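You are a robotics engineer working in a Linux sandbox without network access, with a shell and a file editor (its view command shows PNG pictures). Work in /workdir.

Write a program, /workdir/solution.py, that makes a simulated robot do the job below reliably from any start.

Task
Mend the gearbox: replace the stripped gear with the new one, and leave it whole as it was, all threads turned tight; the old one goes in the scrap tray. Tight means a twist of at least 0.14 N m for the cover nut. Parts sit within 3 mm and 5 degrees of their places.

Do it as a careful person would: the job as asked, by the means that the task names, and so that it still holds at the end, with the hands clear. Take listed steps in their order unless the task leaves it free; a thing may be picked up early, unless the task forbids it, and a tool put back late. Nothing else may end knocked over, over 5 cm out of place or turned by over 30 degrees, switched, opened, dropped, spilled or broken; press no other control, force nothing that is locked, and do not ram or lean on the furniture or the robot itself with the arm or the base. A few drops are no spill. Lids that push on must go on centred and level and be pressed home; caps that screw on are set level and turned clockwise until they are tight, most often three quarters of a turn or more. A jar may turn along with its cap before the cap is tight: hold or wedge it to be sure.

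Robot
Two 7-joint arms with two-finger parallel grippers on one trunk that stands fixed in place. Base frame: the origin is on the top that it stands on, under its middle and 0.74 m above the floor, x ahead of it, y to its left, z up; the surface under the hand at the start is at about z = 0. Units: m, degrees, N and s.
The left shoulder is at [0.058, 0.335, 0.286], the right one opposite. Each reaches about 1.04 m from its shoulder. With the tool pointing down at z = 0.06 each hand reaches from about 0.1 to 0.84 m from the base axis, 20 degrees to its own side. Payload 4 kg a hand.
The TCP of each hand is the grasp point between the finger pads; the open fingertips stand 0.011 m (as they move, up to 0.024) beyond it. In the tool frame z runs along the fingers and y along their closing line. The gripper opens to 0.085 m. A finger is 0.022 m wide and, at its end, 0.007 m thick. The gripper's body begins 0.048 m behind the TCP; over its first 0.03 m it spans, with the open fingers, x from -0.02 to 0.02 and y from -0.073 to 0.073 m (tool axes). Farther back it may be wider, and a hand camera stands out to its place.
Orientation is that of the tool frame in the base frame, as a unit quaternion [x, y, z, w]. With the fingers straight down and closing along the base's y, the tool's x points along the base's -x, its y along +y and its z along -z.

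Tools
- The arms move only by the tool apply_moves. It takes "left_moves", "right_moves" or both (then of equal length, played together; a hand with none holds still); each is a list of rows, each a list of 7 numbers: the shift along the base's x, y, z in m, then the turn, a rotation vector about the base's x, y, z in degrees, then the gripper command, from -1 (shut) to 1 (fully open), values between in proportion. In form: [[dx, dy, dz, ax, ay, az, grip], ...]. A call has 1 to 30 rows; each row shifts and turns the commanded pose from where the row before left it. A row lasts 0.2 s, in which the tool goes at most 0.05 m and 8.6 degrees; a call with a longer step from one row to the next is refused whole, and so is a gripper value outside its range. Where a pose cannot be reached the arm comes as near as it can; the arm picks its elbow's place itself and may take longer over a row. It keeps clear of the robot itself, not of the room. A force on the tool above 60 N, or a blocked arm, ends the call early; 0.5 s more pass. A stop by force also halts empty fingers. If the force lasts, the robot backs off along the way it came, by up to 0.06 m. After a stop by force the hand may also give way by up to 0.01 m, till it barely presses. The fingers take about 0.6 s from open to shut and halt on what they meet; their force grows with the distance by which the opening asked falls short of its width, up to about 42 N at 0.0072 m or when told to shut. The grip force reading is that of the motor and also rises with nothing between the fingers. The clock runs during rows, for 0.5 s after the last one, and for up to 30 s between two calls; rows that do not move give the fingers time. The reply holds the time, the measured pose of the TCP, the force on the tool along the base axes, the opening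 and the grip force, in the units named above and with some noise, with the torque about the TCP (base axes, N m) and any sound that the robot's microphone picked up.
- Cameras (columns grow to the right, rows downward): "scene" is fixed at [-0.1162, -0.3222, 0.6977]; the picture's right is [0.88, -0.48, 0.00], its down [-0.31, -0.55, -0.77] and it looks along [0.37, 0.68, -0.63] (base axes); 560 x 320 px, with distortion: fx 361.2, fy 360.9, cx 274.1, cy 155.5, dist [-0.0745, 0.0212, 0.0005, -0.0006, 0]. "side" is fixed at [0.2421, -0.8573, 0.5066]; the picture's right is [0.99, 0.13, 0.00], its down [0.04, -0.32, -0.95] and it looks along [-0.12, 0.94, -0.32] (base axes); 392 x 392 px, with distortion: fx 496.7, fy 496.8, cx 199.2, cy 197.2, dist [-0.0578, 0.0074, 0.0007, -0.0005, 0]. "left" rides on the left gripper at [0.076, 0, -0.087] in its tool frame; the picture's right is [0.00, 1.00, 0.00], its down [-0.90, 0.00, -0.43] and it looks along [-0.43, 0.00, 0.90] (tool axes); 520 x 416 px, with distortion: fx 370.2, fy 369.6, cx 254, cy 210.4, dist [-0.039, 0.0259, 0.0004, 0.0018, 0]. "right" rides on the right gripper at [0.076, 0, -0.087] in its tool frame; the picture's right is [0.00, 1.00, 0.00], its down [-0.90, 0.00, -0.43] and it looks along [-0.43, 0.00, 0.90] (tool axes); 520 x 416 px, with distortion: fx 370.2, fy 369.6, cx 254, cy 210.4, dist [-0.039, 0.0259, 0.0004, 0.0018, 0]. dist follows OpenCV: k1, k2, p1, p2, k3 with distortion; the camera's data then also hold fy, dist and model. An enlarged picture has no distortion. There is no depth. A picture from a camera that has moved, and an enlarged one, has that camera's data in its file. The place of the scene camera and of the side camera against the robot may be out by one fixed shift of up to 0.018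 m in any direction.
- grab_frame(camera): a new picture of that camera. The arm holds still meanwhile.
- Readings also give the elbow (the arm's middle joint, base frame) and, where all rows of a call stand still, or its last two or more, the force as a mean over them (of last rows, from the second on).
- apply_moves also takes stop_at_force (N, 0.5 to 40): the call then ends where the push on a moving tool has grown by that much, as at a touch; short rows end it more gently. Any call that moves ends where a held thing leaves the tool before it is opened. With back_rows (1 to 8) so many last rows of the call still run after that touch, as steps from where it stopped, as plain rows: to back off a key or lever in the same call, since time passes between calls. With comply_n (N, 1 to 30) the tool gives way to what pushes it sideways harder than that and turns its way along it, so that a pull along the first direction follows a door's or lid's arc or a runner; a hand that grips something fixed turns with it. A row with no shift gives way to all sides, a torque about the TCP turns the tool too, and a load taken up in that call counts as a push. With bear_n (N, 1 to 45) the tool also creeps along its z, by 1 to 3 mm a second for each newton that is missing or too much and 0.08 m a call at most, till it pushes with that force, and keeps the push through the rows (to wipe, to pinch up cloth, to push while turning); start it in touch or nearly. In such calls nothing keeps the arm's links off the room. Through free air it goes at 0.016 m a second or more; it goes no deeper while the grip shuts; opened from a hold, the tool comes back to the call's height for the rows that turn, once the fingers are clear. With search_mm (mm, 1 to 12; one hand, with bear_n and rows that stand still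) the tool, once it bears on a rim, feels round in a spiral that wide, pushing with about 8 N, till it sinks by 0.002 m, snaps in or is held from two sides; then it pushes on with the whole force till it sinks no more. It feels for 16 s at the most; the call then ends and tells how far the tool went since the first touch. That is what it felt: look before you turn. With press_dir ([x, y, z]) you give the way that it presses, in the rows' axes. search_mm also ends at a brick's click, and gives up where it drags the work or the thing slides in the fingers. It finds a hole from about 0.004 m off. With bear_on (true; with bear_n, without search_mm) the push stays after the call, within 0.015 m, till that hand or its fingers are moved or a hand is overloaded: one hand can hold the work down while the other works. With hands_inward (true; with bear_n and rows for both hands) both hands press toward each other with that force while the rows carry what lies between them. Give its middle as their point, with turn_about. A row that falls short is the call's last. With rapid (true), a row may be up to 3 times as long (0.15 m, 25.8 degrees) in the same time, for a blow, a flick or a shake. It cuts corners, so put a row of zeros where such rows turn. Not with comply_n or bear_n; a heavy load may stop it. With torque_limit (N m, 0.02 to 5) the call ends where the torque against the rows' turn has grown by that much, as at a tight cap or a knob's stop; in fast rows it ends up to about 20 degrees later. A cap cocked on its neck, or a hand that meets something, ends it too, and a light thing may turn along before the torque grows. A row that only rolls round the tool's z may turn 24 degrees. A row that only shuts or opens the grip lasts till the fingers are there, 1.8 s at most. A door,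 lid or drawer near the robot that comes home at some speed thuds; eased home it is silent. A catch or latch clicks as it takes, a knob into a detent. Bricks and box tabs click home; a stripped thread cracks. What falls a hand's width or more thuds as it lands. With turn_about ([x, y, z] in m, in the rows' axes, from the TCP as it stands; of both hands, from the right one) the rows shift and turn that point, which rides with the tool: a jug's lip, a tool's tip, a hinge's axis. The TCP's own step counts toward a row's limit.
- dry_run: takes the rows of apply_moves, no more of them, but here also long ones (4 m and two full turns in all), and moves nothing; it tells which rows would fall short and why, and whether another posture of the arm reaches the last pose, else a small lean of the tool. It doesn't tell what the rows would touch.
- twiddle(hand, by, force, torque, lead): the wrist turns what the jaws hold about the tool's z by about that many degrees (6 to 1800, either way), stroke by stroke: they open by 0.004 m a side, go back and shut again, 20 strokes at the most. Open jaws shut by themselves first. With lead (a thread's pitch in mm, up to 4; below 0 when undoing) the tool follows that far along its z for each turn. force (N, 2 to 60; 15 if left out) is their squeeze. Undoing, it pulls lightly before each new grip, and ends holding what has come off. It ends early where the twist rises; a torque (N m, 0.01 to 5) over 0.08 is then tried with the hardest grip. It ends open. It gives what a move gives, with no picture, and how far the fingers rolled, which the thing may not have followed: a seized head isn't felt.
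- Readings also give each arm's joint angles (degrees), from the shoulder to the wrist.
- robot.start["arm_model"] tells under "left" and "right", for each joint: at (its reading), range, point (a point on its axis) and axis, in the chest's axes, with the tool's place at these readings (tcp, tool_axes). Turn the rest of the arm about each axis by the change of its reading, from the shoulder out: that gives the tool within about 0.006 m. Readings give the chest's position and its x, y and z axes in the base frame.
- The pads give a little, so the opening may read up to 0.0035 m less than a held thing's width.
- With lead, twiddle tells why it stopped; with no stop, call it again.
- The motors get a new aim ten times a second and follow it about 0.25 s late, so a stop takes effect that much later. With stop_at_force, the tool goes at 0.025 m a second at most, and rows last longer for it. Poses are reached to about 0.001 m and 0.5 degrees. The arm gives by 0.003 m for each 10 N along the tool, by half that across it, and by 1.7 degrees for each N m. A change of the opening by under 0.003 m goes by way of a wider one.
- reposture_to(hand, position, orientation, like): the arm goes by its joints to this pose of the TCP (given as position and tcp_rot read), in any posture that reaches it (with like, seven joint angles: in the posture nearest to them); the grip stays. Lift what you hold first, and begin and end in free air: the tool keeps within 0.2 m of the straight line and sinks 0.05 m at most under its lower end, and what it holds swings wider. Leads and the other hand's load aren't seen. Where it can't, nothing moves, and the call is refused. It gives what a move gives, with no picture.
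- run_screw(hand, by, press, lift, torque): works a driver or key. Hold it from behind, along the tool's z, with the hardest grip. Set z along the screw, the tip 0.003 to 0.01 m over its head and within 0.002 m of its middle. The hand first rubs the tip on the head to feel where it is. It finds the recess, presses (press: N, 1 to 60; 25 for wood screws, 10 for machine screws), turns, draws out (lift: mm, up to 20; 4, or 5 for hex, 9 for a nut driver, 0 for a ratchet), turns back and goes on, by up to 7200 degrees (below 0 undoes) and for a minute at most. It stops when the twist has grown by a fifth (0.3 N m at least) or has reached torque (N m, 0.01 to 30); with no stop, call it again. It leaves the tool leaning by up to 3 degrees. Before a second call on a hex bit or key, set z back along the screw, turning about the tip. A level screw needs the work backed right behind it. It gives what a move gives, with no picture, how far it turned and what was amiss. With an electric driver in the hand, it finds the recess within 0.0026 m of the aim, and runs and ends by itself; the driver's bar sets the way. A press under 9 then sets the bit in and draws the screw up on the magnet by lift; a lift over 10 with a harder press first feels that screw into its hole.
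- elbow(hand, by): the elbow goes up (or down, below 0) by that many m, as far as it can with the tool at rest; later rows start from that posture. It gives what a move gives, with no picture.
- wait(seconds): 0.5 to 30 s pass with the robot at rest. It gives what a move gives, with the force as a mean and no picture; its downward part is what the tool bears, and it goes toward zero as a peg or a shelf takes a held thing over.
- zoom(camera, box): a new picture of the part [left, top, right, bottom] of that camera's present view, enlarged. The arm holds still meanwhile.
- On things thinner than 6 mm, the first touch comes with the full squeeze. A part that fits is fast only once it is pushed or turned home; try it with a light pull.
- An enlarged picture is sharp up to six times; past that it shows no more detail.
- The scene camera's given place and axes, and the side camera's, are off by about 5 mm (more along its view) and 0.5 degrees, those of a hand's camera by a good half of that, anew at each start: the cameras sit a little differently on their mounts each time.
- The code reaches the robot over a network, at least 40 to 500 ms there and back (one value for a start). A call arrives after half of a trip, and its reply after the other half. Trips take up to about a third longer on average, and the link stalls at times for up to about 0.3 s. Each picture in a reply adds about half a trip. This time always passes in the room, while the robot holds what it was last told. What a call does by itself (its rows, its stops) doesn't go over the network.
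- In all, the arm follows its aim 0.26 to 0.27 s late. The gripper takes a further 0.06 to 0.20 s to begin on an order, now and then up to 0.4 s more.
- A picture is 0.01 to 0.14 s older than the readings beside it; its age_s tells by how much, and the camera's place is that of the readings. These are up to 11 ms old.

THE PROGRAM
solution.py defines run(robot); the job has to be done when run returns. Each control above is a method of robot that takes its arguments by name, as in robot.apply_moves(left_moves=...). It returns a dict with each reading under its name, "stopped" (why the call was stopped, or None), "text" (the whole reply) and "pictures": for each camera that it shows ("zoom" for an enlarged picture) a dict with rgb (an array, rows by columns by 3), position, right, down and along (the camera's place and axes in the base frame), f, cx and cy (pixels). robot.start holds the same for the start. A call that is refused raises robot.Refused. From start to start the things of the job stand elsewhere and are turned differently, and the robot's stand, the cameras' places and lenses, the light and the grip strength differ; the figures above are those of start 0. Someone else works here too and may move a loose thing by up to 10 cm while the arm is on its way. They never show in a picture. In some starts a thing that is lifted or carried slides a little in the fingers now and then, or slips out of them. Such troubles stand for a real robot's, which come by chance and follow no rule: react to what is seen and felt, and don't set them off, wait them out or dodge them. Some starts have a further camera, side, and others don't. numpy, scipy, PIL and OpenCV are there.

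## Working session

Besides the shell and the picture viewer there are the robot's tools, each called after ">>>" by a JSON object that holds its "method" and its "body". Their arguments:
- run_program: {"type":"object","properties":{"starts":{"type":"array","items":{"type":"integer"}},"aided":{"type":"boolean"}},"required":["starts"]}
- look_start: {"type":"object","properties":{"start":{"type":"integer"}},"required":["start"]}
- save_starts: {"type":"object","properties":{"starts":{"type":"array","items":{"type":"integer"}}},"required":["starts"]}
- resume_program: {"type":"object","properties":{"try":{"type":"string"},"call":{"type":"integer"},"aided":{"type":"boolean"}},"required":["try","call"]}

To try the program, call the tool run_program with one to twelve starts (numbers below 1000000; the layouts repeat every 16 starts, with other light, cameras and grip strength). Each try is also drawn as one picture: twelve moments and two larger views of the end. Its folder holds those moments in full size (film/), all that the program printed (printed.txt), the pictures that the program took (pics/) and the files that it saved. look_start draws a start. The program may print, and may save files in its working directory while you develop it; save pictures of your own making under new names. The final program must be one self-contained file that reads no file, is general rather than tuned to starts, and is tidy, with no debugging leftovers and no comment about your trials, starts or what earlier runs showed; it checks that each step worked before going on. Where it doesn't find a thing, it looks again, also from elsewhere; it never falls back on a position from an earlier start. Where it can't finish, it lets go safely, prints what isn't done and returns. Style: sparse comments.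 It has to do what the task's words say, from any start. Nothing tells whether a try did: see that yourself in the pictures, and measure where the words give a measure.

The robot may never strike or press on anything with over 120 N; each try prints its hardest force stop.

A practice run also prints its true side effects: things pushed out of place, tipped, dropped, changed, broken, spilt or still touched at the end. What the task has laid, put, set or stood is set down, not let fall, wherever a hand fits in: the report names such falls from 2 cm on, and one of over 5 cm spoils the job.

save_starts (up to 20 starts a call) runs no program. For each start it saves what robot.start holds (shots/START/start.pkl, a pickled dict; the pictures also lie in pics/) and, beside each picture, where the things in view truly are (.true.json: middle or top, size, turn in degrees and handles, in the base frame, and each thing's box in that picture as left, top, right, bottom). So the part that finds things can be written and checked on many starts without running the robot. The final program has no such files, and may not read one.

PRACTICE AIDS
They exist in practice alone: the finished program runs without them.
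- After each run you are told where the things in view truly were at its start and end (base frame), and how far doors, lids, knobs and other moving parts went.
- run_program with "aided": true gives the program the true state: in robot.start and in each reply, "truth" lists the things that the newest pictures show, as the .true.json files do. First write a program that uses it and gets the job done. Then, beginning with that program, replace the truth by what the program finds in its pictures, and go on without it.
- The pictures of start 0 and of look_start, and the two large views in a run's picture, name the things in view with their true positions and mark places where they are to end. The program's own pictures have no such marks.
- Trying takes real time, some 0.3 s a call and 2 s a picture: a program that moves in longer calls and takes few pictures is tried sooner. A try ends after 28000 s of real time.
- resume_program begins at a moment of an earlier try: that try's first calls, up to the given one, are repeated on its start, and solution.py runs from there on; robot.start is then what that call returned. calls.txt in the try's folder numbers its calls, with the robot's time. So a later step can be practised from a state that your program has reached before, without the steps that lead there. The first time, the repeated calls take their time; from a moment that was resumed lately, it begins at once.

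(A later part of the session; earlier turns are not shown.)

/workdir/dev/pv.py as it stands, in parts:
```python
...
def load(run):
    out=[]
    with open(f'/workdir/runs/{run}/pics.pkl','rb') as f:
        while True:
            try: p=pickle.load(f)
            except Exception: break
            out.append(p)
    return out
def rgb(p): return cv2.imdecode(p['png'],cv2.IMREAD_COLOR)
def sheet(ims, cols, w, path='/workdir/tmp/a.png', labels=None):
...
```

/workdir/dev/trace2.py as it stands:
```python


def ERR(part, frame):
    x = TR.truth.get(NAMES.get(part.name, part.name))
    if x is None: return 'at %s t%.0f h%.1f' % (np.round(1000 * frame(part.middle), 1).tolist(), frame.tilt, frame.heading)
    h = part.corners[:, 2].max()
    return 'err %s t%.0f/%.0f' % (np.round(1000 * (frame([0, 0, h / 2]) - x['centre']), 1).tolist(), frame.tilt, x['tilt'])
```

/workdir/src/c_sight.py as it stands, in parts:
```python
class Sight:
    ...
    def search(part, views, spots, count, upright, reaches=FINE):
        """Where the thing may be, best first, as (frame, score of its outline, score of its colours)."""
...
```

View /workdir/tmp/a.png

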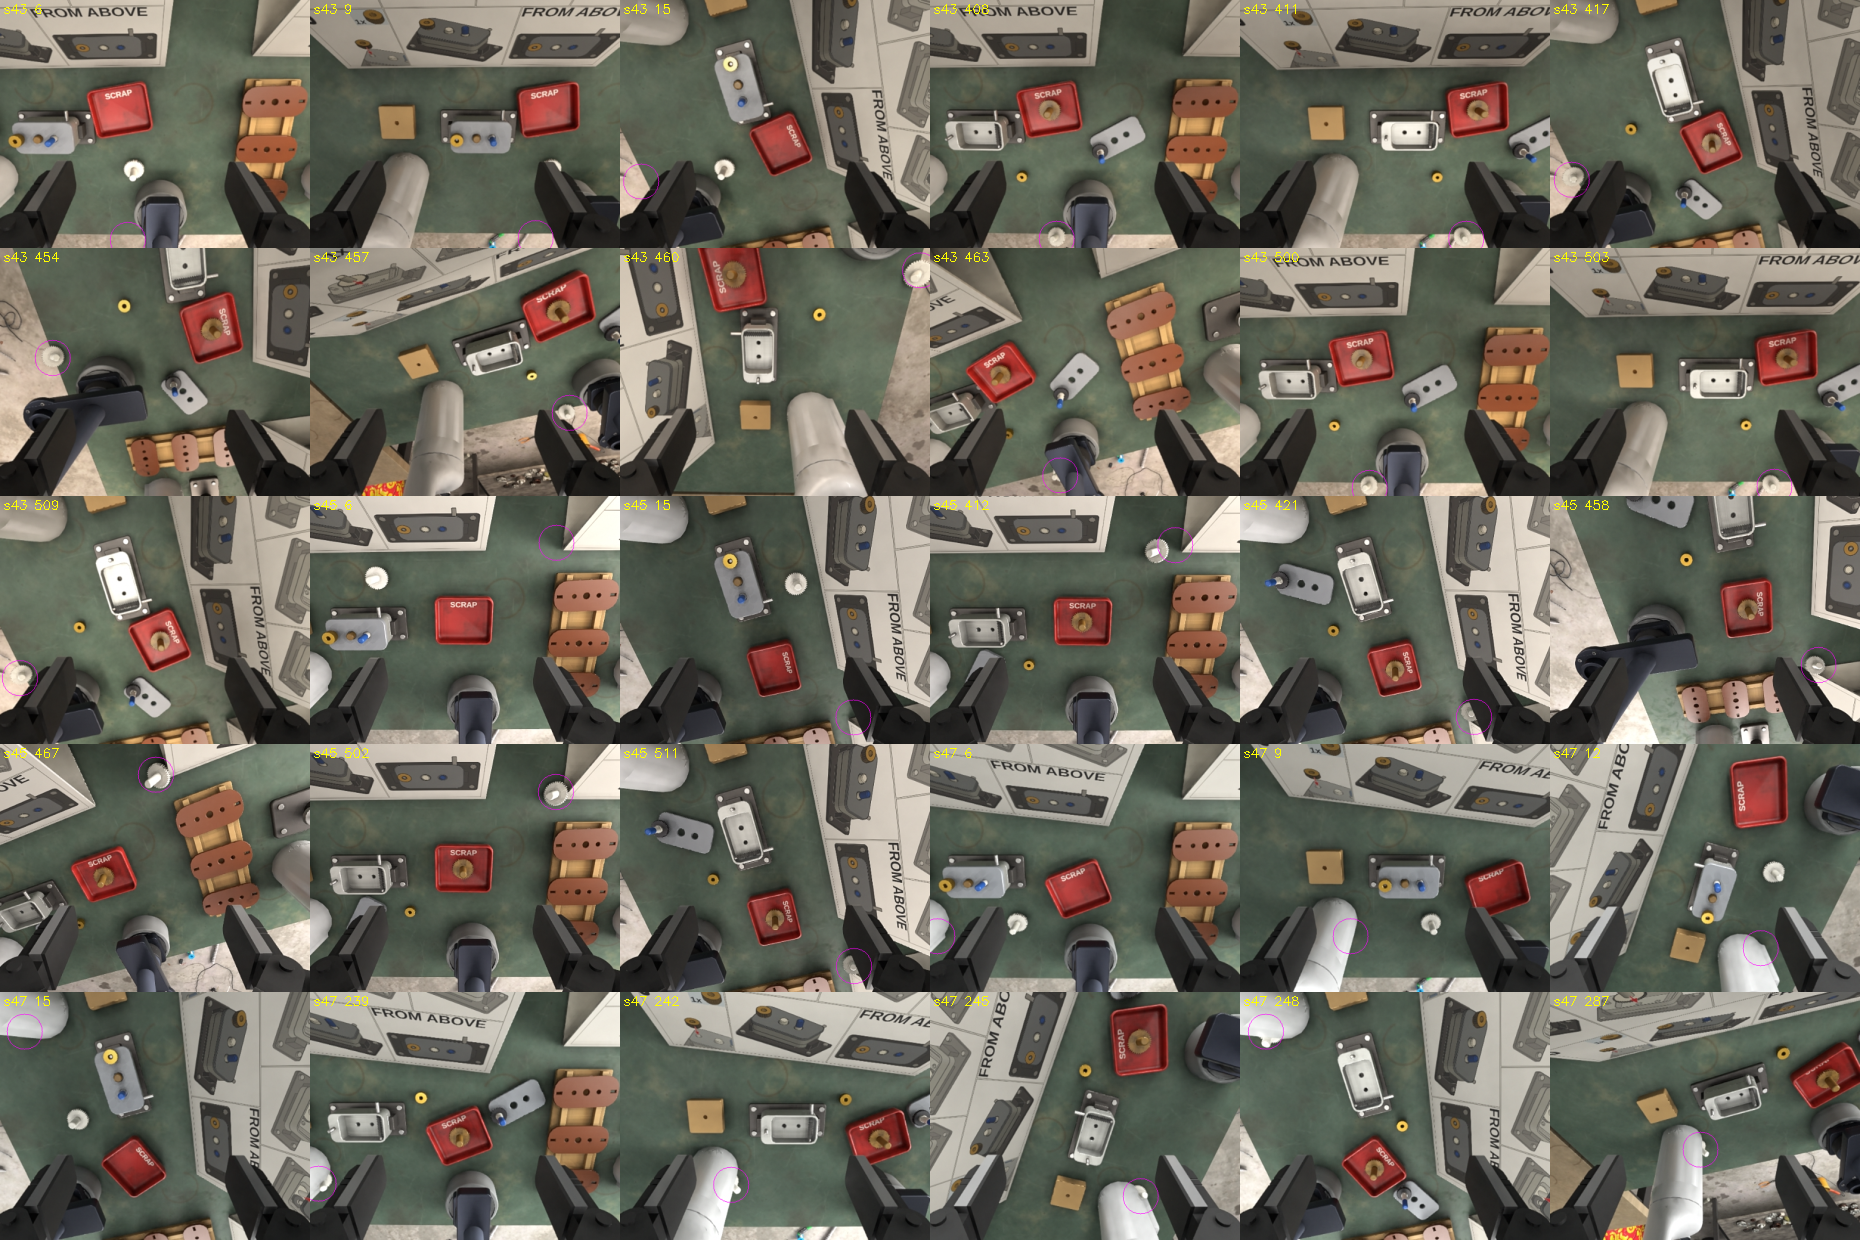

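```bash
cd /workdir; cat > dev/creep.py <<'E'
import re,glob,sys,numpy as np
for f in sorted(glob.glob('/workdir/runs/*/log.txt')):
    t=0;ser={'new g':[], 'strip':[]}
    for l in open(f):
        m=re.search(r' t(\d+\.\d) \[',l)
        if m: t=float(m.group(1))
        for k in ser:
            m=re.search(k+r'\[(-?\d+), (-?\d+), (-?\d+)\] y(-?\d+) t(\d+)',l)
            if m: ser[k].append((t,*map(int,m.groups())))
    for k,s in ser.items():
        s=[x for x in s if 34<=x[5]<=39 and x[3]<26]
        if s:
            s=np.array(s); idx=np.unique(np.linspace(0,len(s)-1,7).astype(int))
            print(f.split('/')[-2],k,' '.join('%.0fs(%d,%d,y%d)'%tuple(s[i,[0,1,2,4]]) for i in idx))
E
python3 dev/creep.py
```

```text
029_start2 new g 238s(224,262,y64) 242s(224,269,y62) 244s(223,271,y62) 250s(220,279,y62) 257s(217,287,y62) 259s(216,290,y62) 262s(215,293,y62)
030_start0 new g 297s(318,443,y-89) 298s(319,443,y-89) 299s(320,444,y-89)
030_start14 strip 280s(1,197,y-90) 281s(3,195,y-90) 282s(5,194,y-90) 285s(8,192,y-90)
030_start3 new g 296s(243,83,y-120) 297s(244,84,y-121) 301s(248,94,y-122) 307s(252,111,y-122) 316s(260,137,y-122) 322s(265,154,y-122) 330s(271,175,y-122)
035_start29 new g 280s(257,174,y-115) 281s(255,172,y-115) 285s(248,163,y-115) 290s(238,152,y-115) 294s(231,144,y-115) 304s(211,121,y-115) 310s(206,114,y-114)
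035_start34 strip 378s(35,173,y-83) 379s(37,173,y-83) 381s(41,172,y-83) 384s(46,172,y-83) 387s(53,172,y-83) 393s(63,171,y-83) 399s(69,170,y-83)
035_start37 strip 656s(68,160,y-87) 658s(69,162,y-87) 662s(70,170,y-87) 666s(72,177,y-87) 667s(72,179,y-87) 669s(73,182,y-87) 674s(74,187,y-87)
035_start40 strip 293s(182,69,y-98)
037_start29 new g 430s(229,253,y-149) 432s(229,254,y-149)
038_start31 strip 500s(144,40,y-80) 609s(146,40,y-53) 638s(145,42,y-67) 695s(142,44,y-75) 714s(143,50,y-69) 729s(137,56,y-80) 756s(128,65,y-79)
040_start42 new g 609s(46,170,y-121) 611s(42,166,y-120) 613s(39,163,y-121)
040_start43 new g 482s(30,97,y28) 485s(20,93,y31) 492s(1,89,y31) 502s(-27,81,y31) 507s(-40,78,y31) 511s(-54,75,y31) 520s(-78,69,y30)
040_start44 new g 448s(205,423,y-133) 463s(206,440,y-135) 486s(205,470,y-135) 509s(204,502,y-135) 528s(203,528,y-135) 545s(202,550,y-135) 567s(200,577,y-134)
040_start45 new g 622s(258,36,y150) 638s(263,15,y150) 650s(266,0,y150) 672s(273,-30,y150) 698s(280,-63,y150) 725s(288,-99,y150) 751s(295,-129,y150)
040_start47 new g 399s(33,222,y-171) 401s(32,224,y-171) 406s(31,238,y-171) 414s(31,261,y-171) 417s(32,269,y-171) 422s(32,283,y-171) 426s(33,294,y-171)
040_start49 new g 662s(230,334,y171) 663s(230,335,y171) 664s(230,335,y171)
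040_start50 new g 443s(242,250,y66) 452s(243,277,y66) 469s(245,325,y66) 481s(247,362,y66) 507s(251,438,y66) 526s(254,491,y66) 561s(257,577,y69)
040_start52 new g 560s(24,181,y158) 589s(18,221,y157) 639s(4,288,y157) 685s(-9,348,y157) 731s(-22,409,y157) 791s(-38,488,y157) 862s(-58,577,y158)
040_start53 new g 852s(219,-55,y151) 853s(220,-55,y151) 854s(220,-54,y151) 855s(220,-55,y151) 857s(220,-55,y151) 859s(220,-56,y152) 918s(219,-55,y152)
```

```bash
cd /workdir; grep "^#" runs/040_start46/log.txt | cut -c1-200 | head -60; grep -n "TROUBLE" runs/040_start46/log.txt | head -3
```

```text
# calibrated 5 0.627 [0.1602, 0.1894, -0.0] 90.3315 [0.002, 0.0, 0.0065, 0.0017, 0.0058, -0.0026]
# chart scrap tray [('0.52 0.62', 'err [0.6, -1.2, -0.5] t0/0'), ('0.52 0.62', 'err [0.6, -1.2, -0.5] t0/0')]
# chart new gear [('0.38 0.62', 'err [-0.4, -1.8, 0.0] t0/0'), ('0.13 0.43', 'err [222.2, -95.6, 0.0] t0/0')]
# == unscrew
# span -285 -90
# turned 2307.5817
# == set down nut
# held nut 0.80 err [-0.0, -0.3, -0.5] t0/1 change [-0.1, 0.1, 1.0]
# short -0.3087
# look nut 0.83 err [0.5, -0.3, 0.0] t0/0
# == pick cover
# look cover 0.59 err [-0.1, -0.2, -0.0] t0/0
# held cover 0.57 err [-0.3, -0.1, -0.1] t0/0 change [-0.0, -0.0, 0.1]
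# == set down cover
# TROUBLE the cover has slipped out
# == find cover
# guesses [('0.17 0.58', 'err [-148.1, 117.6, 18.1] t32/0'), ('0.17 0.58', 'err [-148.2, 117.7, 17.1] t34/0'), ('0.18 0.52', 'err [-13.7, -319.1, 25.6] t36/0'), ('0.11 0.58', 'err [-143.2, 116.2, 25.6
# rest area 3.1542
# inspect cover [('0.18', 'err [-154.4, 123.3, 18.3] t61/0'), ('0.15', 'err [-174.3, 111.7, 36.7] t90/0'), ('0.00', 'err [-145.9, 119.5, 15.5] t82/0')]
# rest area 0.0
# inspect cover [('0.34', 'err [51.7, -329.7, 46.4] t79/0'), ('0.16', 'err [53.5, -346.5, 39.4] t76/0')]
# guesses [('0.48 0.55', 'err [0.3, -0.9, -1.2] t1/0'), ('0.47 0.54', 'err [0.3, -0.9, -1.2] t4/0'), ('0.21 0.63', 'err [-62.2, 82.2, 38.0] t62/0'), ('0.14 0.60', 'err [-135.1, 120.7, 18.5] t68/0')]
# rest area 1.6249
# inspect cover [('0.72', 'err [-0.0, -0.3, -2.0] t0/0'), ('0.26', 'err [22.6, -16.0, 9.7] t12/0'), ('0.26', 'err [23.4, -17.8, 3.9] t7/0')]
# == pick cover
# TROUBLE the cover had to be drawn into the open
# == find cover
# guesses [('0.58 0.53', 'err [-0.3, -0.1, 1.1] t1/0'), ('0.24 0.56', 'err [-66.9, 99.0, 33.1] t61/0'), ('0.22 0.49', 'err [-135.5, 127.9, 29.2] t72/0'), ('0.19 0.55', 'err [-44.5, -0.5, 23.2] t64/0')
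# rest area 0.3246
# inspect cover [('0.73', 'err [-0.2, -0.1, -2.0] t0/0'), ('0.19', 'err [17.6, 10.5, 12.2] t30/0'), ('0.16', 'err [19.0, 7.9, -0.6] t15/0')]
# == pick cover
# TROUBLE the cover had to be drawn into the open
# == find cover
# guesses [('0.58 0.53', 'err [-0.3, -0.3, 0.2] t1/0'), ('0.21 0.59', 'err [-114.4, 87.6, 28.4] t76/0'), ('0.21 0.50', 'err [-303.0, -102.5, 22.3] t33/0'), ('0.19 0.54', 'err [-43.6, 10.5, 33.2] t86/0
# rest area 11.4858
# rest area 0.0
# inspect cover [('0.73', 'err [-0.3, -0.2, -2.0] t0/0'), ('0.70', 'err [-0.3, -0.2, 0.7] t0/0'), ('0.71', 'err [-0.3, -0.2, 0.7] t0/0')]
# == pick cover
# TROUBLE the cover had to be drawn into the open
# == find cover
# guesses [('0.56 0.55', 'err [-0.3, -0.4, 0.6] t2/0'), ('0.56 0.55', 'err [-0.3, -0.4, 0.6] t1/0'), ('0.27 0.59', 'err [-64.6, 100.5, 36.7] t63/0'), ('0.25 0.55', 'err [-14.3, -10.8, 39.4] t78/0')]
# rest area 150.0416
# rest area 0.0
# inspect cover [('0.74', 'err [-0.2, -0.4, -2.0] t0/0'), ('0.71', 'err [-0.2, -0.4, 0.6] t1/0'), ('0.00', 'err [22.5, -8.8, 12.1] t61/0')]
# == pick cover
# TROUBLE the cover had to be drawn into the open
# == find cover
# guesses [('0.57 0.54', 'err [0.0, -0.3, 0.3] t1/0'), ('0.27 0.57', 'err [-80.1, 72.4, 56.0] t69/0'), ('0.25 0.54', 'err [-273.1, -65.0, 42.5] t43/0'), ('0.14 0.50', 'err [-307.3, -106.0, 17.2] t33/0
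# rest area 3.0829
# inspect cover [('0.73', 'err [-0.1, -0.3, -2.0] t0/0'), ('0.45', 'err [1.2, -0.1, 1.0] t2/0'), ('0.00', 'err [2.0, -14.0, 26.0] t61/0')]
# == pick cover
# TROUBLE the cover had to be drawn into the open
# == find cover
# guesses [('0.57 0.55', 'err [0.2, -0.0, 0.4] t1/0'), ('0.57 0.55', 'err [0.2, -0.0, 0.2] t2/0'), ('0.26 0.56', 'err [-13.4, -10.5, 38.7] t78/0'), ('0.23 0.60', 'err [-103.1, 95.2, 42.0] t74/0')]
# rest area 0.0
# inspect cover [('0.74', 'err [0.4, 0.2, -2.0] t0/0'), ('0.71', 'err [0.4, 0.2, 0.7] t0/0'), ('0.00', 'err [3.0, -12.5, 28.9] t62/0')]
# == pick cover
# TROUBLE the cover had to be drawn into the open
# == find cover
# guesses [('0.24 0.60', 'err [-69.2, 86.0, 35.3] t61/0'), ('0.20 0.54', 'err [-7.0, -5.8, 52.7] t72/0'), ('0.21 0.50', 'err [-292.1, -72.1, 28.8] t32/0'), ('0.20 0.50', 'err [-306.2, -105.7, 18.9] t3
134:# TROUBLE the cover has slipped out
225:# TROUBLE the cover had to be drawn into the open
264:# TROUBLE the cover had to be drawn into the open
```

```bash
cd /workdir; grep "^#" runs/040_start49/log.txt | cut -c1-170 | awk '/TOPPLED/{f=1} f' | head -50
```

```text
# TOPPLED [0.2322, 0.2906, 0.0735, -81.5729, 80.0878, -0.3055]
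# == pick new gear
# look new gear 0.06 err [32.8, -114.1, 10.0] t0/112
# TROUBLE the new gear is not where it was
# == find new gear
# guesses [('0.32 0.47', 'err [3.1, -7.9, 8.3] t157/112'), ('0.24 0.49', 'err [132.4, -303.3, 43.4] t72/112'), ('0.19 0.54', 'err [-45.1, -224.1, 20.1] t62/112'), ('0.17 
# rest area 15.7838
# rest area 0.0
# inspect new gear [('0.70', 'err [0.7, -1.2, 0.5] t112/112'), ('0.69', 'err [0.9, -1.6, 3.5] t113/112'), ('0.30', 'err [1.2, -6.9, 24.5] t22/112')]
# == pick new gear
# look new gear 0.65 err [0.9, -0.4, 0.5] t112/112
# held new gear 0.49 err [0.4, 0.3, 0.6] t112/111 change [-0.3, -0.1, -0.0]
# == set down new gear
# held new gear 0.46 err [-0.2, 0.4, 0.5] t111/111 change [0.1, -0.1, 0.4]
# short 0.0156
# look new gear 0.66 err [0.6, -0.1, 0.5] t112/112
# == find new gear
# guesses [('0.22 0.54', 'err [196.3, -105.3, 11.3] t24/112'), ('0.22 0.54', 'err [199.8, -107.4, 6.1] t75/112'), ('0.21 0.54', 'err [192.9, -103.5, 16.1] t26/112'), ('0.
# rest area 0.0
# inspect new gear [('0.23', 'err [196.1, -112.6, 0.5] t112/112'), ('0.22', 'err [222.6, -115.7, 36.5] t92/112'), ('0.00', 'err [206.3, -112.2, 1.1] t10/112')]
# rest area 240.5525
# rest area 0.1286
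# inspect new gear [('0.23', 'err [198.9, 37.7, 0.5] t112/112'), ('0.19', 'err [193.4, 123.9, 10.5] t73/112'), ('0.18', 'err [193.6, 126.2, 10.8] t76/112')]
# guesses [('0.26 0.47', 'err [8.2, 3.4, 24.4] t12/112'), ('0.24 0.49', 'err [2.2, -5.0, 2.5] t11/112'), ('0.18 0.41', 'err [193.7, 48.4, 26.4] t144/112'), ('0.21 0.36', 
# rest area 0.0
# inspect new gear [('0.72', 'err [0.9, -0.2, 0.4] t113/112'), ('0.53', 'err [0.9, -0.4, -1.0] t90/112'), ('0.23', 'err [1.6, -3.0, 2.6] t137/112')]
# == pick new gear
# look new gear 0.58 err [0.4, -0.2, 0.4] t113/112
# held new gear 0.40 err [0.4, -0.2, 0.5] t113/112 change [-0.0, 0.0, -0.0]
# == set down new gear
# held new gear 0.42 err [0.2, -0.6, -0.2] t38/36 change [0.1, 0.0, -0.2]
# short 0.4441
# look new gear 0.65 err [-0.2, -0.5, 1.1] t37/37
# == find new gear
# guesses [('0.49 0.60', 'err [-0.2, -0.1, 4.0] t37/37'), ('0.49 0.60', 'err [-0.2, -0.1, 4.0] t37/37'), ('0.24 0.47', 'err [-290.1, 90.0, 19.3] t94/37'), ('0.24 0.47', '
# rest area 2.6782
# inspect new gear [('0.65', 'err [-0.2, 0.0, 0.6] t38/37'), ('0.46', 'err [-0.1, -1.9, 3.8] t20/37'), ('0.00', 'err [1.8, -6.3, -10.2] t160/37')]
# == pick new gear
# look new gear 0.50 err [-0.1, 0.1, 0.6] t38/37
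# held new gear 0.47 err [-0.1, 0.8, 0.6] t38/37 change [0.6, -0.0, -0.0]
# == set down new gear
# held new gear 0.49 err [-0.2, -0.1, 1.6] t1/0 change [-0.2, 0.0, -1.2]
# short 1.7704
# look new gear 0.49 err [0.7, -0.6, 0.0] t0/0
# == pick new gear
# look new gear 0.59 err [-0.1, -0.2, 0.0] t0/0
# held new gear 0.58 err [0.4, -0.7, 0.1] t0/1 change [0.8, 0.1, -0.1]
# == seat new gear
# held new gear 0.53 err [0.2, -2.0, 1.5] t1/1 change [0.1, -0.2, -2.4]
# SEARCH 2.4392
```

```bash
cd /workdir; grep -n "== seat new gear" runs/040_start49/log.txt | head -2; awk '/== seat new gear/{f++} f==1' runs/040_start49/log.txt | grep -v " dry " | cut -c1-200 | head -48; echo; grep "TROUBLE\|DROP\|short\|SEARCH" runs/040_start49/log.txt | tail -50 | tr '\n' ' '
```

```text
732:# == seat new gear
776:# == seat new gear
# == seat new gear
638 rep t763.6 [249.7 189.6 63.5] y-225.0 l-0.1 F[-0.3, -0.3, -0.4] M[-0.01, -0.02, 0.02] w11.5 g38  
640 app8 t766.4 [161.0 196.7 121.0] y-254.6 l-0.8 F[-0.9, -0.3, 0.0] M[0.01, -0.01, -0.01] w11.5 g38  new g[161, 197, 91] y49 t1 
641 pic held new gear
# held new gear 0.53 err [0.2, -2.0, 1.5] t1/1 change [0.1, -0.2, -2.4]
642 app7 t768.8 [158.2 199.2 88.7] y-255.0 l0.0 F[0.6, -0.2, 0.7] M[-0.02, 0.02, 0.0] w11.5 g38 stop=4 new g[158, 199, 59] y49 t0 
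643 app1 t769.7 [158.9 197.6 87.8] y-255.0 l0.0 F[-0.9, 0.1, 0.0] M[-0.01, -0.02, 0.0] w11.5 g38  new g[159, 197, 58] y49 t0 
644 app1 t770.5 [160.5 198.0 88.8] y-255.0 l0.0 F[0.3, 0.2, -0.1] M[0.02, 0.02, 0.01] w11.5 g38  new g[161, 198, 59] y49 t0 
645 app1 t771.4 [159.0 197.7 87.8] y-255.0 l0.0 F[0.8, -0.1, 0.3] M[0.03, 0.04, 0.0] w11.5 g38  new g[159, 197, 58] y49 t0 
646 app1 t772.2 [159.3 197.7 88.7] y-255.0 l0.0 F[0.5, -0.2, -0.2] M[0.0, 0.0, -0.02] w11.5 g38  new g[159, 197, 59] y49 t0 
647 app10 t773.7 [159.4 197.7 86.1] y-255.0 l0.0 F[-0.1, -1.1, 0.1] M[-0.03, 0.0, 0.01] w11.5 g37 stop=3 new g[159, 197, 56] y49 t0 stopped in row 4 (right hand): the force on the tool changed by as m
648 app12 t776.7 [159.6 197.3 75.9] y-255.0 l-0.1 F[0.0, -1.7, 5.9] M[-0.03, 0.05, 0.02] w11.5 g38 bear=5,comp=1.5,pres=[0, 0, -1] new g[160, 197, 46] y49 t0 
# SEARCH 2.4392
649 app2 t793.6 [160.4 195.9 76.1] y-255.8 l-1.4 F[-5.6, 9.6, 6.9] M[0.33, 0.18, 0.02] w11.5 g38 bear=8,sear=4,pres=[0, 0, -1] new g[160, 196, 46] y49 t1 the right tool went since the first touch: [0.
# short 2.6392
650 app10 t795.0 [161.1 192.8 78.1] y-255.9 l-0.9 F[0.1, -0.3, 1.2] M[-0.08, -0.04, 0.0] w11.5 g37 stop=10 new g[161, 194, 48] y49 t8 stopped in row 4 (right hand): the force on the tool changed by as
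651 app5 t796.6 [161.1 192.9 78.1] y-255.9 l-0.9 F[-1.2, -0.7, 0.8] M[-0.15, -0.02, -0.04] w11.5 g38 comp=1 
652 app9 t799.1 [161.3 193.9 113.5] y-255.9 l-1.7 F[0.6, -0.2, -0.8] M[0.03, 0.03, -0.01] w11.5 g38 stop=15,comp=2 new g[161, 196, 84] y49 t8 
654 app2 t800.7 [159.3 197.4 117.7] y-254.9 l-0.0 F[-0.4, -0.5, 0.2] M[-0.03, -0.02, 0.04] w11.5 g38  new g[159, 198, 88] y50 t7 
655 pic held new gear
# held new gear 0.47 err [0.3, -1.6, 4.8] t1/7 change [-0.1, 0.1, -2.6]
656 app7 t803.2 [159.7 198.5 87.8] y-254.9 l-0.4 F[-0.2, -0.9, 2.9] M[-0.06, 0.01, 0.01] w11.5 g38 stop=4 new g[159, 200, 58] y50 t7 
657 app1 t804.1 [159.8 198.2 87.7] y-254.8 l-0.7 F[-1.2, 0.3, 5.2] M[0.05, 0.0, 0.02] w11.5 g37  new g[159, 199, 58] y50 t8 
658 app1 t804.9 [159.9 198.1 87.7] y-254.8 l-0.7 F[-0.8, 0.1, 6.9] M[0.02, 0.05, -0.02] w11.5 g38  
659 app1 t805.8 [160.1 197.6 87.7] y-254.8 l-0.9 F[-1.5, 0.3, 10.0] M[0.02, 0.0, -0.02] w11.5 g38  new g[160, 199, 58] y50 t8 
660 app1 t806.7 [160.0 197.6 87.7] y-254.9 l-0.9 F[0.7, -0.6, 12.3] M[0.01, 0.01, 0.0] w11.5 g37  
661 app10 t807.9 [159.6 196.5 87.4] y-254.8 l-0.8 F[0.4, -0.7, 1.0] M[0.0, -0.02, -0.05] w11.5 g38 stop=3 new g[159, 198, 58] y50 t8 stopped in row 3 (right hand): the force on the tool changed by as 
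662 app12 t810.9 [159.6 195.8 87.3] y-254.9 l-0.9 F[0.3, -0.1, 2.0] M[0.01, 0.01, -0.01] w11.5 g37 bear=5,comp=1.5,pres=[0, 0, -1] new g[159, 197, 58] y50 t8 
# short 16.4188
663 app6 t812.8 [159.4 195.7 109.8] y-254.9 l-0.8 F[-0.6, -0.1, 0.4] M[-0.02, 0.03, 0.01] w11.5 g38 stop=10 new g[159, 197, 80] y50 t8 
665 app2 t814.3 [160.1 196.7 115.6] y-254.9 l-0.3 F[-0.4, -0.2, -0.4] M[0.01, 0.0, 0.0] w11.5 g38  new g[160, 198, 86] y50 t7 
666 pic held new gear
# held new gear 0.46 err [0.9, -1.9, 5.0] t1/7 change [-0.1, 0.2, -0.3]
667 app6 t816.9 [159.4 197.5 87.8] y-255.5 l-0.7 F[-0.5, 1.0, 0.0] M[0.02, 0.01, 0.0] w11.5 g38 stop=4 new g[159, 199, 58] y49 t8 stopped in row 6 (right hand): the force on the tool changed by as muc
668 app12 t819.9 [159.5 197.8 87.7] y-255.3 l-0.7 F[-0.8, -1.5, 4.8] M[-0.05, 0.01, 0.0] w11.5 g38 bear=5,comp=1.5,pres=[0, 0, -1] 
# short 17.0723
669 app6 t821.8 [159.8 197.0 108.4] y-255.3 l-0.8 F[0.0, -0.8, -0.8] M[0.0, 0.02, 0.03] w11.5 g38 stop=10 new g[160, 199, 79] y49 t8 
# TROUBLE the new gear does not go home
670 app8 t824.0 [159.3 196.1 143.5] y-255.5 l-0.7 F[-0.4, -0.2, 1.0] M[-0.01, -0.02, 0.05] w11.5 g38 stop=10 new g[159, 198, 114] y49 t8 
671 pic held new gear
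# held new gear 0.48 err [0.3, -1.3, 4.1] t0/8 change [-0.1, -0.1, 0.8]

# short 16.3713 # short 16.0904 # TROUBLE the new gear does not go home # short 15.6748 # short 16.148 # short 15.4496 # TROUBLE the new gear does not go home # short 15.4137 # short 14.9878 # short 15.2146 # TROUBLE the new gear does not go home # short 15.9592 # short 15.2586 # short 14.9893 # TROUBLE the new gear does not go home # short 15.0087 # short 15.006 # short 16.1478 # TROUBLE the new gear does not go home # short 15.6148 # short 16.1417 # short 15.3697 # TROUBLE the new gear does not go home # short 15.4128 # short 16.5956 # short 15.9385 # TROUBLE the new gear does not go home # short 15.7159 # short 15.2576 # short 14.8126 # TROUBLE the new gear does not go home # short 14.4901 # short 16.1272 # short 15.7397 # TROUBLE the new gear does not go home # short 16.4891 # short 15.5279 # short 15.6411 # TROUBLE the new gear does not go home # short 15.7127 # short 15.503 # short 15.4661 # TROUBLE the new gear does not go home # short 15.229 # short 15.6985 # short 15.5627 # TROUBLE the new gear does not go home # short 3.9631 # short 4.2547 # short 4.0692 
```

```bash
cd /workdir; sed -n 212,232p runs/040_start46/log.txt | cut -c1-220; grep "bear=4" runs/040_start46/log.txt | cut -c1-200; python3 dev/pv.py 4 400 040_start46 inspect >/dev/null; python3 - <<'E'
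import sys; sys.path.insert(0,'/workdir/dev')
from pv import *
ps=[p for p in load('040_start46') if p['tag'].startswith('around')]
ps=ps[::4][:8]
sheet([rgb(p) for p in ps],4,400,labels=[p['n'] for p in ps])
E
```

```text
189 pic inspect cover
190 dry ok
191 app24 t351.6 [259.1 150.1 102.7] y-0.0 l0.3 F[0.8, -0.4, -0.4] M[0.01, 0.03, -0.01] w85.1 g0  
192 pic inspect cover
# inspect cover [('0.72', 'err [-0.0, -0.3, -2.0] t0/0'), ('0.26', 'err [22.6, -16.0, 9.7] t12/0'), ('0.26', 'err [23.4, -17.8, 3.9] t7/0')]
# == pick cover
193 app1 t356.4 [258.9 150.2 102.7] y-0.2 l0.3 F[-0.8, -0.5, 0.7] M[0.03, 0.03, -0.01] w0.1 g26  
194 dry ok
195 app13 t360.0 [229.5 143.5 82.1] y-89.7 l14.8 F[-0.4, 0.0, 0.3] M[0.04, -0.07, 0.01] w0.1 g26  
196 app5 t361.7 [228.5 145.8 56.5] y-89.8 l15.0 F[0.0, 0.6, 0.4] M[-0.02, 0.01, 0.03] w0.1 g26 stop=4 
197 app11 t364.3 [227.7 145.1 33.9] y-89.8 l15.0 F[-0.4, -1.1, 2.1] M[0.04, -0.06, 0.0] w0.1 g23 stop=2 stopped in row 10 (right hand): the force on the tool changed by as much as was asked; the commanded pose now lies o
198 app19 t368.8 [228.9 131.3 33.9] y-89.7 l15.2 F[0.5, 0.5, 3.4] M[0.0, 0.02, 0.01] w0.1 g23 bear=4,comp=8,pres=[0, 0, -1] cover[230, 137, 4] y-82 t0 
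199 app3 t370.1 [229.0 130.3 62.0] y-89.8 l15.0 F[0.1, 0.5, 0.1] M[-0.04, 0.02, 0.01] w0.1 g26  cover[230, 136, 4] y-82 t0 
# TROUBLE the cover had to be drawn into the open
200 app8 t372.4 [228.5 129.5 96.3] y-89.8 l15.0 F[0.0, 0.7, -0.3] M[-0.01, -0.01, 0.02] w0.1 g26 stop=10 
# == find cover
201 app1 t374.0 [228.3 129.5 96.3] y-89.8 l15.0 F[0.3, -0.8, -0.4] M[0.0, 0.01, 0.01] w85.2 g0  
202 dry ok
203 app5 t376.1 [229.7 105.9 210.3] y-90.3 l0.2 F[0.4, -0.1, -0.2] M[0.0, 0.07, 0.0] w85.2 g0  
204 pic around cover
205 dry ok
198 app19 t368.8 [228.9 131.3 33.9] y-89.7 l15.2 F[0.5, 0.5, 3.4] M[0.0, 0.02, 0.01] w0.1 g23 bear=4,comp=8,pres=[0, 0, -1] cover[230, 137, 4] y-82 t0 
231 app19 t425.3 [234.7 134.2 34.1] y-120.2 l30.2 F[-0.6, -1.1, 5.6] M[-0.02, -0.01, -0.02] w0.1 g22 bear=4,comp=8,pres=[0, 0, -1] cover[240, 146, 4] y-82 t0 
266 app19 t487.8 [229.9 136.6 34.1] y-209.9 l14.7 F[0.6, 0.7, 2.9] M[0.0, 0.03, -0.03] w0.0 g26 bear=4,comp=8,pres=[0, 0, -1] cover[234, 134, 4] y-82 t0 
301 app19 t541.2 [233.9 151.2 33.9] y-209.7 l15.2 F[-0.9, 0.5, 4.8] M[-0.01, 0.08, 0.01] w0.0 g26 bear=4,comp=8,pres=[0, 0, -1] cover[239, 148, 4] y-82 t0 
334 app19 t596.7 [228.8 129.7 33.9] y-120.4 l15.0 F[0.3, 0.8, 3.0] M[0.01, -0.02, 0.0] w0.0 g23 bear=4,comp=8,pres=[0, 0, -1] cover[233, 135, 4] y-82 t0 
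367 app19 t652.7 [235.5 141.6 33.8] y-119.6 l15.2 F[-1.5, -0.6, 2.4] M[-0.02, 0.02, 0.05] w0.0 g23 bear=4,comp=8,pres=[0, 0, -1] cover[239, 147, 4] y-82 t0 
418 app19 t730.7 [228.3 138.1 33.9] y-210.1 l14.9 F[1.3, 1.1, 4.4] M[0.02, -0.01, -0.03] w0.0 g27 bear=4,comp=8,pres=[0, 0, -1] cover[233, 134, 4] y-82 t0 
451 app19 t786.1 [235.0 141.9 33.8] y-120.1 l14.9 F[0.0, -1.0, 4.8] M[-0.03, 0.0, 0.0] w0.2 g23 bear=4,comp=8,pres=[0, 0, -1] cover[239, 148, 4] y-82 t0 
484 app19 t844.7 [229.0 138.5 34.0] y-209.9 l15.1 F[0.5, 1.1, 3.7] M[0.06, 0.02, -0.01] w0.0 g24 bear=4,comp=8,pres=[0, 0, -1] cover[234, 136, 4] y-82 t0 
517 app19 t897.0 [234.6 151.1 33.9] y-210.2 l14.9 F[-0.7, -0.8, 3.4] M[-0.03, 0.04, 0.01] w0.1 g23 bear=4,comp=8,pres=[0, 0, -1] cover[240, 149, 4] y-82 t0 
611 app19 t997.4 [230.0 138.8 33.8] y-210.3 l14.8 F[0.2, 0.2, 5.1] M[-0.01, 0.01, 0.0] w0.0 g23 bear=4,comp=8,pres=[0, 0, -1] cover[235, 137, 4] y-82 t0 
644 app19 t1048.5 [236.1 153.5 33.7] y-210.2 l15.0 F[-0.5, -2.5, 4.7] M[-0.03, 0.07, 0.01] w0.1 g27 bear=4,comp=8,pres=[0, 0, -1] cover[241, 151, 4] y-82 t0 
678 app19 t1108.4 [229.1 141.2 33.8] y-210.4 l14.7 F[0.2, 1.9, 4.1] M[0.04, 0.02, -0.01] w0.0 g23 bear=4,comp=8,pres=[0, 0, -1] cover[236, 138, 4] y-82 t0 
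```

View /workdir/tmp/a.png

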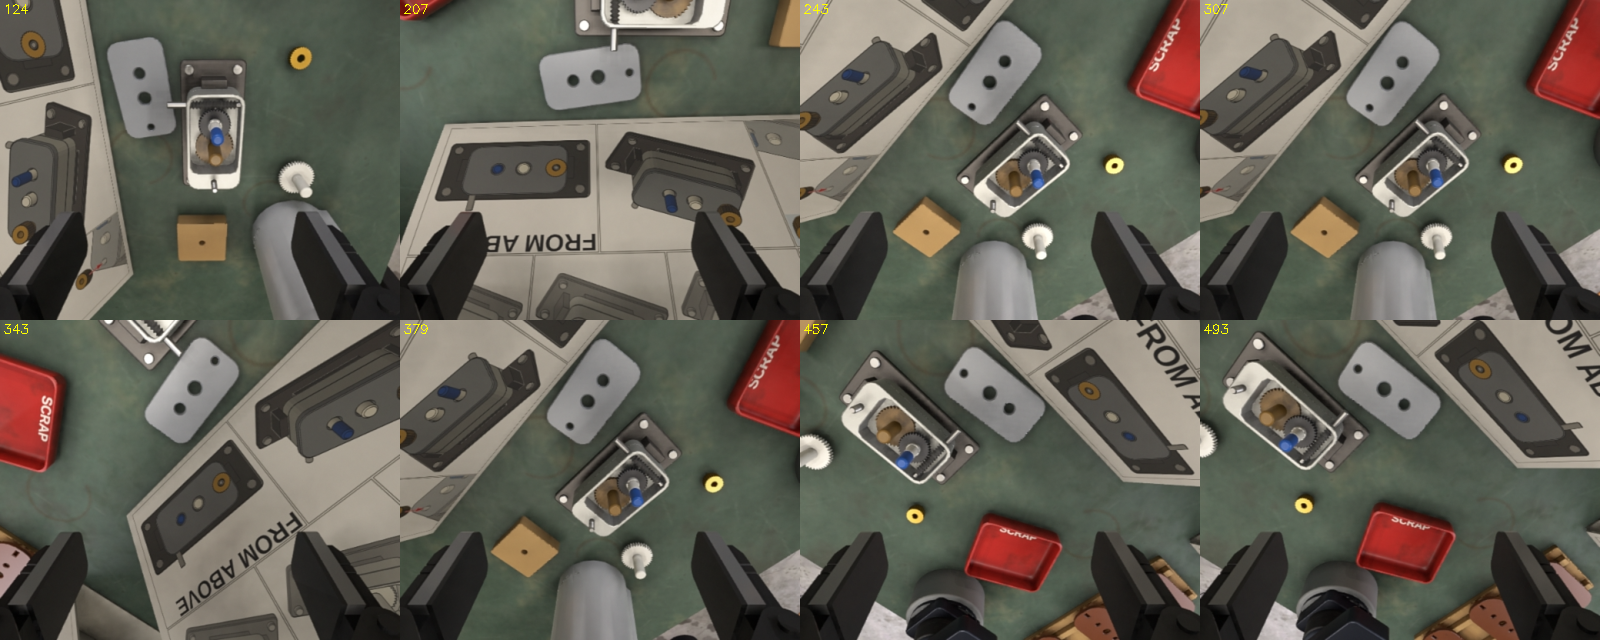

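```bash
cd /workdir; for f in runs/0[234]*/log.txt; do awk -v f=$f '/== (seat|put in)/{w=$0} /# SEARCH/{s=$3} /# short/{ if (s!="") {print f, w, s, $3; s=""} }' $f; done | cut -c6-100 | head -40; python3 - <<'E'
import re,glob,numpy as np,collections
d=collections.defaultdict(list);h=collections.defaultdict(list)
for f in glob.glob('/workdir/runs/03[2-9]*/log.txt')+glob.glob('/workdir/runs/04*/log.txt'):
    w=None
    for l in open(f):
        m=re.match(r'# == (seat .*|put in .*|set down .*)',l)
        if m: w=m.group(1)
        m=re.match(r'# short (\S+)',l)
        if m and 'start49' not in f: d[w].append(float(m.group(1)))
        m=re.match(r'# held (.*) (\d\.\d\d) err \[(.*?)\].* change \[(.*?)\]',l)
        if m and 'start49' not in f:
            c=[float(x) for x in m.group(4).split(',')]; e=[float(x) for x in m.group(3).split(',')]
            if abs(c[2])>0.15: h[m.group(1)].append((c[2],e[2]))
for k,v in sorted(d.items()): print(k,len(v),np.round(np.percentile(v,[0,5,25,50,75,95,100]),1), sorted(np.round([x for x in v if abs(x)>1.8],1).tolist()))
for k,v in h.items(): print(k,len(v),[x for x in sorted(v) if abs(x[0])>1.6])
E
python3 - <<'E'
import sys; sys.path.insert(0,'/workdir/dev')
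from pv import *
print(load('040_start44')[-1]['truth']['new gear'])
E
```

```text
035_start37/log.txt # == seat new gear 12.3637 2.3637
035_start37/log.txt # == seat new gear 10.9904 0.4904
035_start40/log.txt # == seat new gear 10.3427 0.4427
035_start40/log.txt # == seat nut 2.1341 -5.9659
035_start40/log.txt # == seat nut 2.1304 -6.0696
037_start29/log.txt # == seat new gear 13.641 1.941
040_start42/log.txt # == seat new gear 8.2134 3.0134
040_start49/log.txt # == seat new gear 2.4392 2.6392
040_start53/log.txt # == seat new gear 10.2762 1.0762
put in cover 50 [-1.7 -1.3 -0.8 -0.5 -0.2  0.2  0.6] []
put in scrap tray 31 [-3.7 -3.4 -0.4 -0.1  0.4  0.9  1. ] [-3.7, -3.7, -3.1, -3.1]
seat cover 21 [-0.9 -0.9 -0.5 -0.2 -0.1  0.4  1.2] []
seat new gear 24 [-0.7 -0.5  0.2  0.6  1.1  2.3  3. ] [1.9, 2.4, 3.0]
seat nut 37 [-10.3  -9.6  -8.9  -0.7   0.1   2.5   6.5] [-10.3, -9.7, -9.6, -9.6, -9.6, -9.5, -9.4, -9.4, -9.0, -8.9, -8.9, -7.9, -6.3, -6.1, -6.1, -6.0, 1.8, 1.8, 5.2, 6.5]
seat spindle 19 [-2.1 -1.3 -1.1 -0.9 -0.3  0.2  0.6] [-2.1]
set down cover 34 [-1.4 -1.  -0.6 -0.4 -0.1  0.3  0.7] []
set down new gear 4 [-0.5 -0.5 -0.3  0.9  2.3  2.9  3.1] [2.0, 3.1]
set down nut 41 [-3.8 -2.7 -0.9 -0.4 -0.1  0.5  0.9] [-3.8, -2.9, -2.7, -2.4, -2.2]
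set down spindle 30 [-1.  -1.  -0.6 -0.3  0.6 16.8 50.5] [3.7, 27.5, 50.5]
nut 64 [(1.9, -1.9), (2.3, -0.9), (3.0, -1.6), (3.1, 5.7), (3.7, -4.0), (3.8, -3.2), (4.1, -3.3), (4.5, -4.0), (4.7, -4.3), (4.9, -0.3)]
cover 64 [(3.9, -0.9)]
spindle 81 [(-20.8, 25.0), (-15.6, 25.2), (1.7, -1.6), (1.7, -1.6), (1.7, -0.8), (3.3, 0.4)]
stripped gear 28 [(3.3, -4.4), (10.6, -10.7)]
new gear 26 [(-2.2, 3.0), (-1.8, 3.9), (-1.7, 1.6), (3.7, 0.1)]
{'name': 'new gear', 'centre': [0.2, 0.577, 0.02], 'size': [0.036, 0.036, 0.048], 'yaw': -134.0, 'tilt': 37, 'foot_top_z': [-0.014, 0.055]}
```

```bash
cd /workdir; cat dev/off2.py dev/t11.py dev/ed.py
```

```text
import pickle, sys, glob, time
import numpy as np, cv2
src=''.join(open('/workdir/src/%s.py'%n).read() for n in ('a_base','b_view','c_sight','d_job'))+open('/workdir/dev/trace2.py').read()
class _T: truth={}; tag=''
TR=_T(); NAMES = {'cover nut': 'nut', 'gear cover': 'cover', 'clutch spindle': 'spindle', 'scrap tray': 'tray'}
def note(*a): print('#',*[np.round(x,4).tolist() if isinstance(x,(np.ndarray,float)) else x for x in a])
exec(compile(src,'src','exec'))
def load(run):
    out=[]
    with open(run+'/pics.pkl','rb') as f:
        while True:
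            try: p=pickle.load(f)
            except EOFError: break
            p['rgb']=cv2.imdecode(p.pop('png'),1); out.append(p)
    return out
def shot(p):
    hand=Frame(p['tcp'],Rotation.from_quat(p['quat']).as_matrix())
    return p,hand,[hand(x) for x in finger_pieces(p['w'])]
def sight_for(pics,run=None):
    s=Sight.__new__(Sight); s.mount=np.zeros(6); s.shift=np.zeros(3); s.bench=None
    first=[]
    for p in pics:
        if p['tag']!='tour': break
        first.append(p)
    s.views([shot(p) for p in first])
    if run:
        for l in open(run+'/log.txt'):
            if l.startswith('# calibrated'): s.mount[:]=eval(l[l.rindex('['):])
    return s
exec(open('/workdir/dev/off2.py').read())
import os
def job_for(run):
    pics=load(run); s=sight_for(pics,run); n=int(run.split('start')[1])%16
    class R: start=pickle.load(open('/workdir/shots/%d/start.pkl'%n,'rb'))
    job=Job(R); job.sight=s
    first=[]
    for p in pics:
        if p['tag']!='tour': break
        first.append(p)
    tr=dict(pics[len(first)+2]['truth'])
    job.bare=s.bare_bench(s.views([shot(p) for p in first]))
    c=tr['cover']; job.box=Frame.upright([c['centre'][0],c['centre'][1],0],90)
    job.bare|=Terrain.inside(job.box,np.add(BASE_SIZE,0.008))
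    t=tr['tray']; job.register(TRAY,Frame.upright([*t['centre'][:2],0],t['yaw']))
    g=tr['new gear']; job.register(NEW_GEAR,Frame([*g['centre'][:2],0]))
    job.arm.reply=dict(R.start); job.arm.reply['right_tcp_rot']=Rotation.from_matrix(attitude(-240)).as_quat(); job.arm.reply['right_joint angles']=[0]*6+[-140]
    job.arm.reply['right_position']=[0.19,0.12,0.14]
    return job,tr
def rest_frame(part,xy,tilt,az):
    R=turn([0,0,az])@turn([0,tilt,0]); a=R@part.shape[0].corners.mean(0)
    return Frame([xy[0]-a[0],xy[1]-a[1],-(part.corners@R[2]).min()],R)
if __name__=='__main__':
    rng=np.random.default_rng(1); res={112:[]}
    for run in sorted(glob.glob('/workdir/runs/032_start*')):
        job,tr=job_for(run); home=job.places.pop(NEW_GEAR).p; 
        job.bare|=Terrain.within(home,0.03)
        if home[1]>0.36: job.bare|=(Terrain.XY[...,1]>tr['gearbox leaflet']['centre'][1]+0.215)&(Terrain.XY[...,1]<0.6)&(Terrain.XY[...,0]>0.12)
        job.go=lambda *a,**k: True; job.arm.grip=lambda w: None
        for tilt in res:
            k=0
            while k<12:
                a=rng.uniform(0,2*np.pi); xy=home[:2]+rng.uniform(0.03,0.1)*np.array([np.cos(a),np.sin(a)])
                f=rest_frame(NEW_GEAR,xy,tilt,rng.uniform(0,360)); job.places.pop(NEW_GEAR,None)
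                if job.terrain().gap(f(NEW_GEAR.corners)*[1,1,0],0.002)<0: continue
                k+=1; job.places[NEW_GEAR]=f
                try: pose=job.approach(NEW_GEAR)[1]; res[tilt].append(1)
                except NoWay: res[tilt].append(0); print(run[-2:],tilt,np.round(xy,3),round(bearing(f.R[1,2],f.R[0,2])),end=' | ')
    print(); print({k:np.mean(v) for k,v in res.items()})
def sub(p, a, b, n=1):
    p='/workdir/src/'+p+'.py'; s=open(p).read()
    assert s.count(a)>=1, ('missing', a[:80])
    assert n==0 or s.count(a)==n, ('count', s.count(a), a[:80])
    open(p,'w').write(s.replace(a,b))
def func(p, name, new):
    """replace a method (4-space indented def) by new text"""
    import re
    p='/workdir/src/'+p+'.py'; s=open(p).read()
    m=list(re.finditer(r'^    def %s\(.*?\n(?=\n+(    def |    @|    # |def |class |# )|\Z)'%name, s, re.S|re.M))
    assert len(m)==1, (name, len(m))
    open(p,'w').write(s[:m[0].start()]+new.strip('\n')+'\n'+s[m[0].end():])
```

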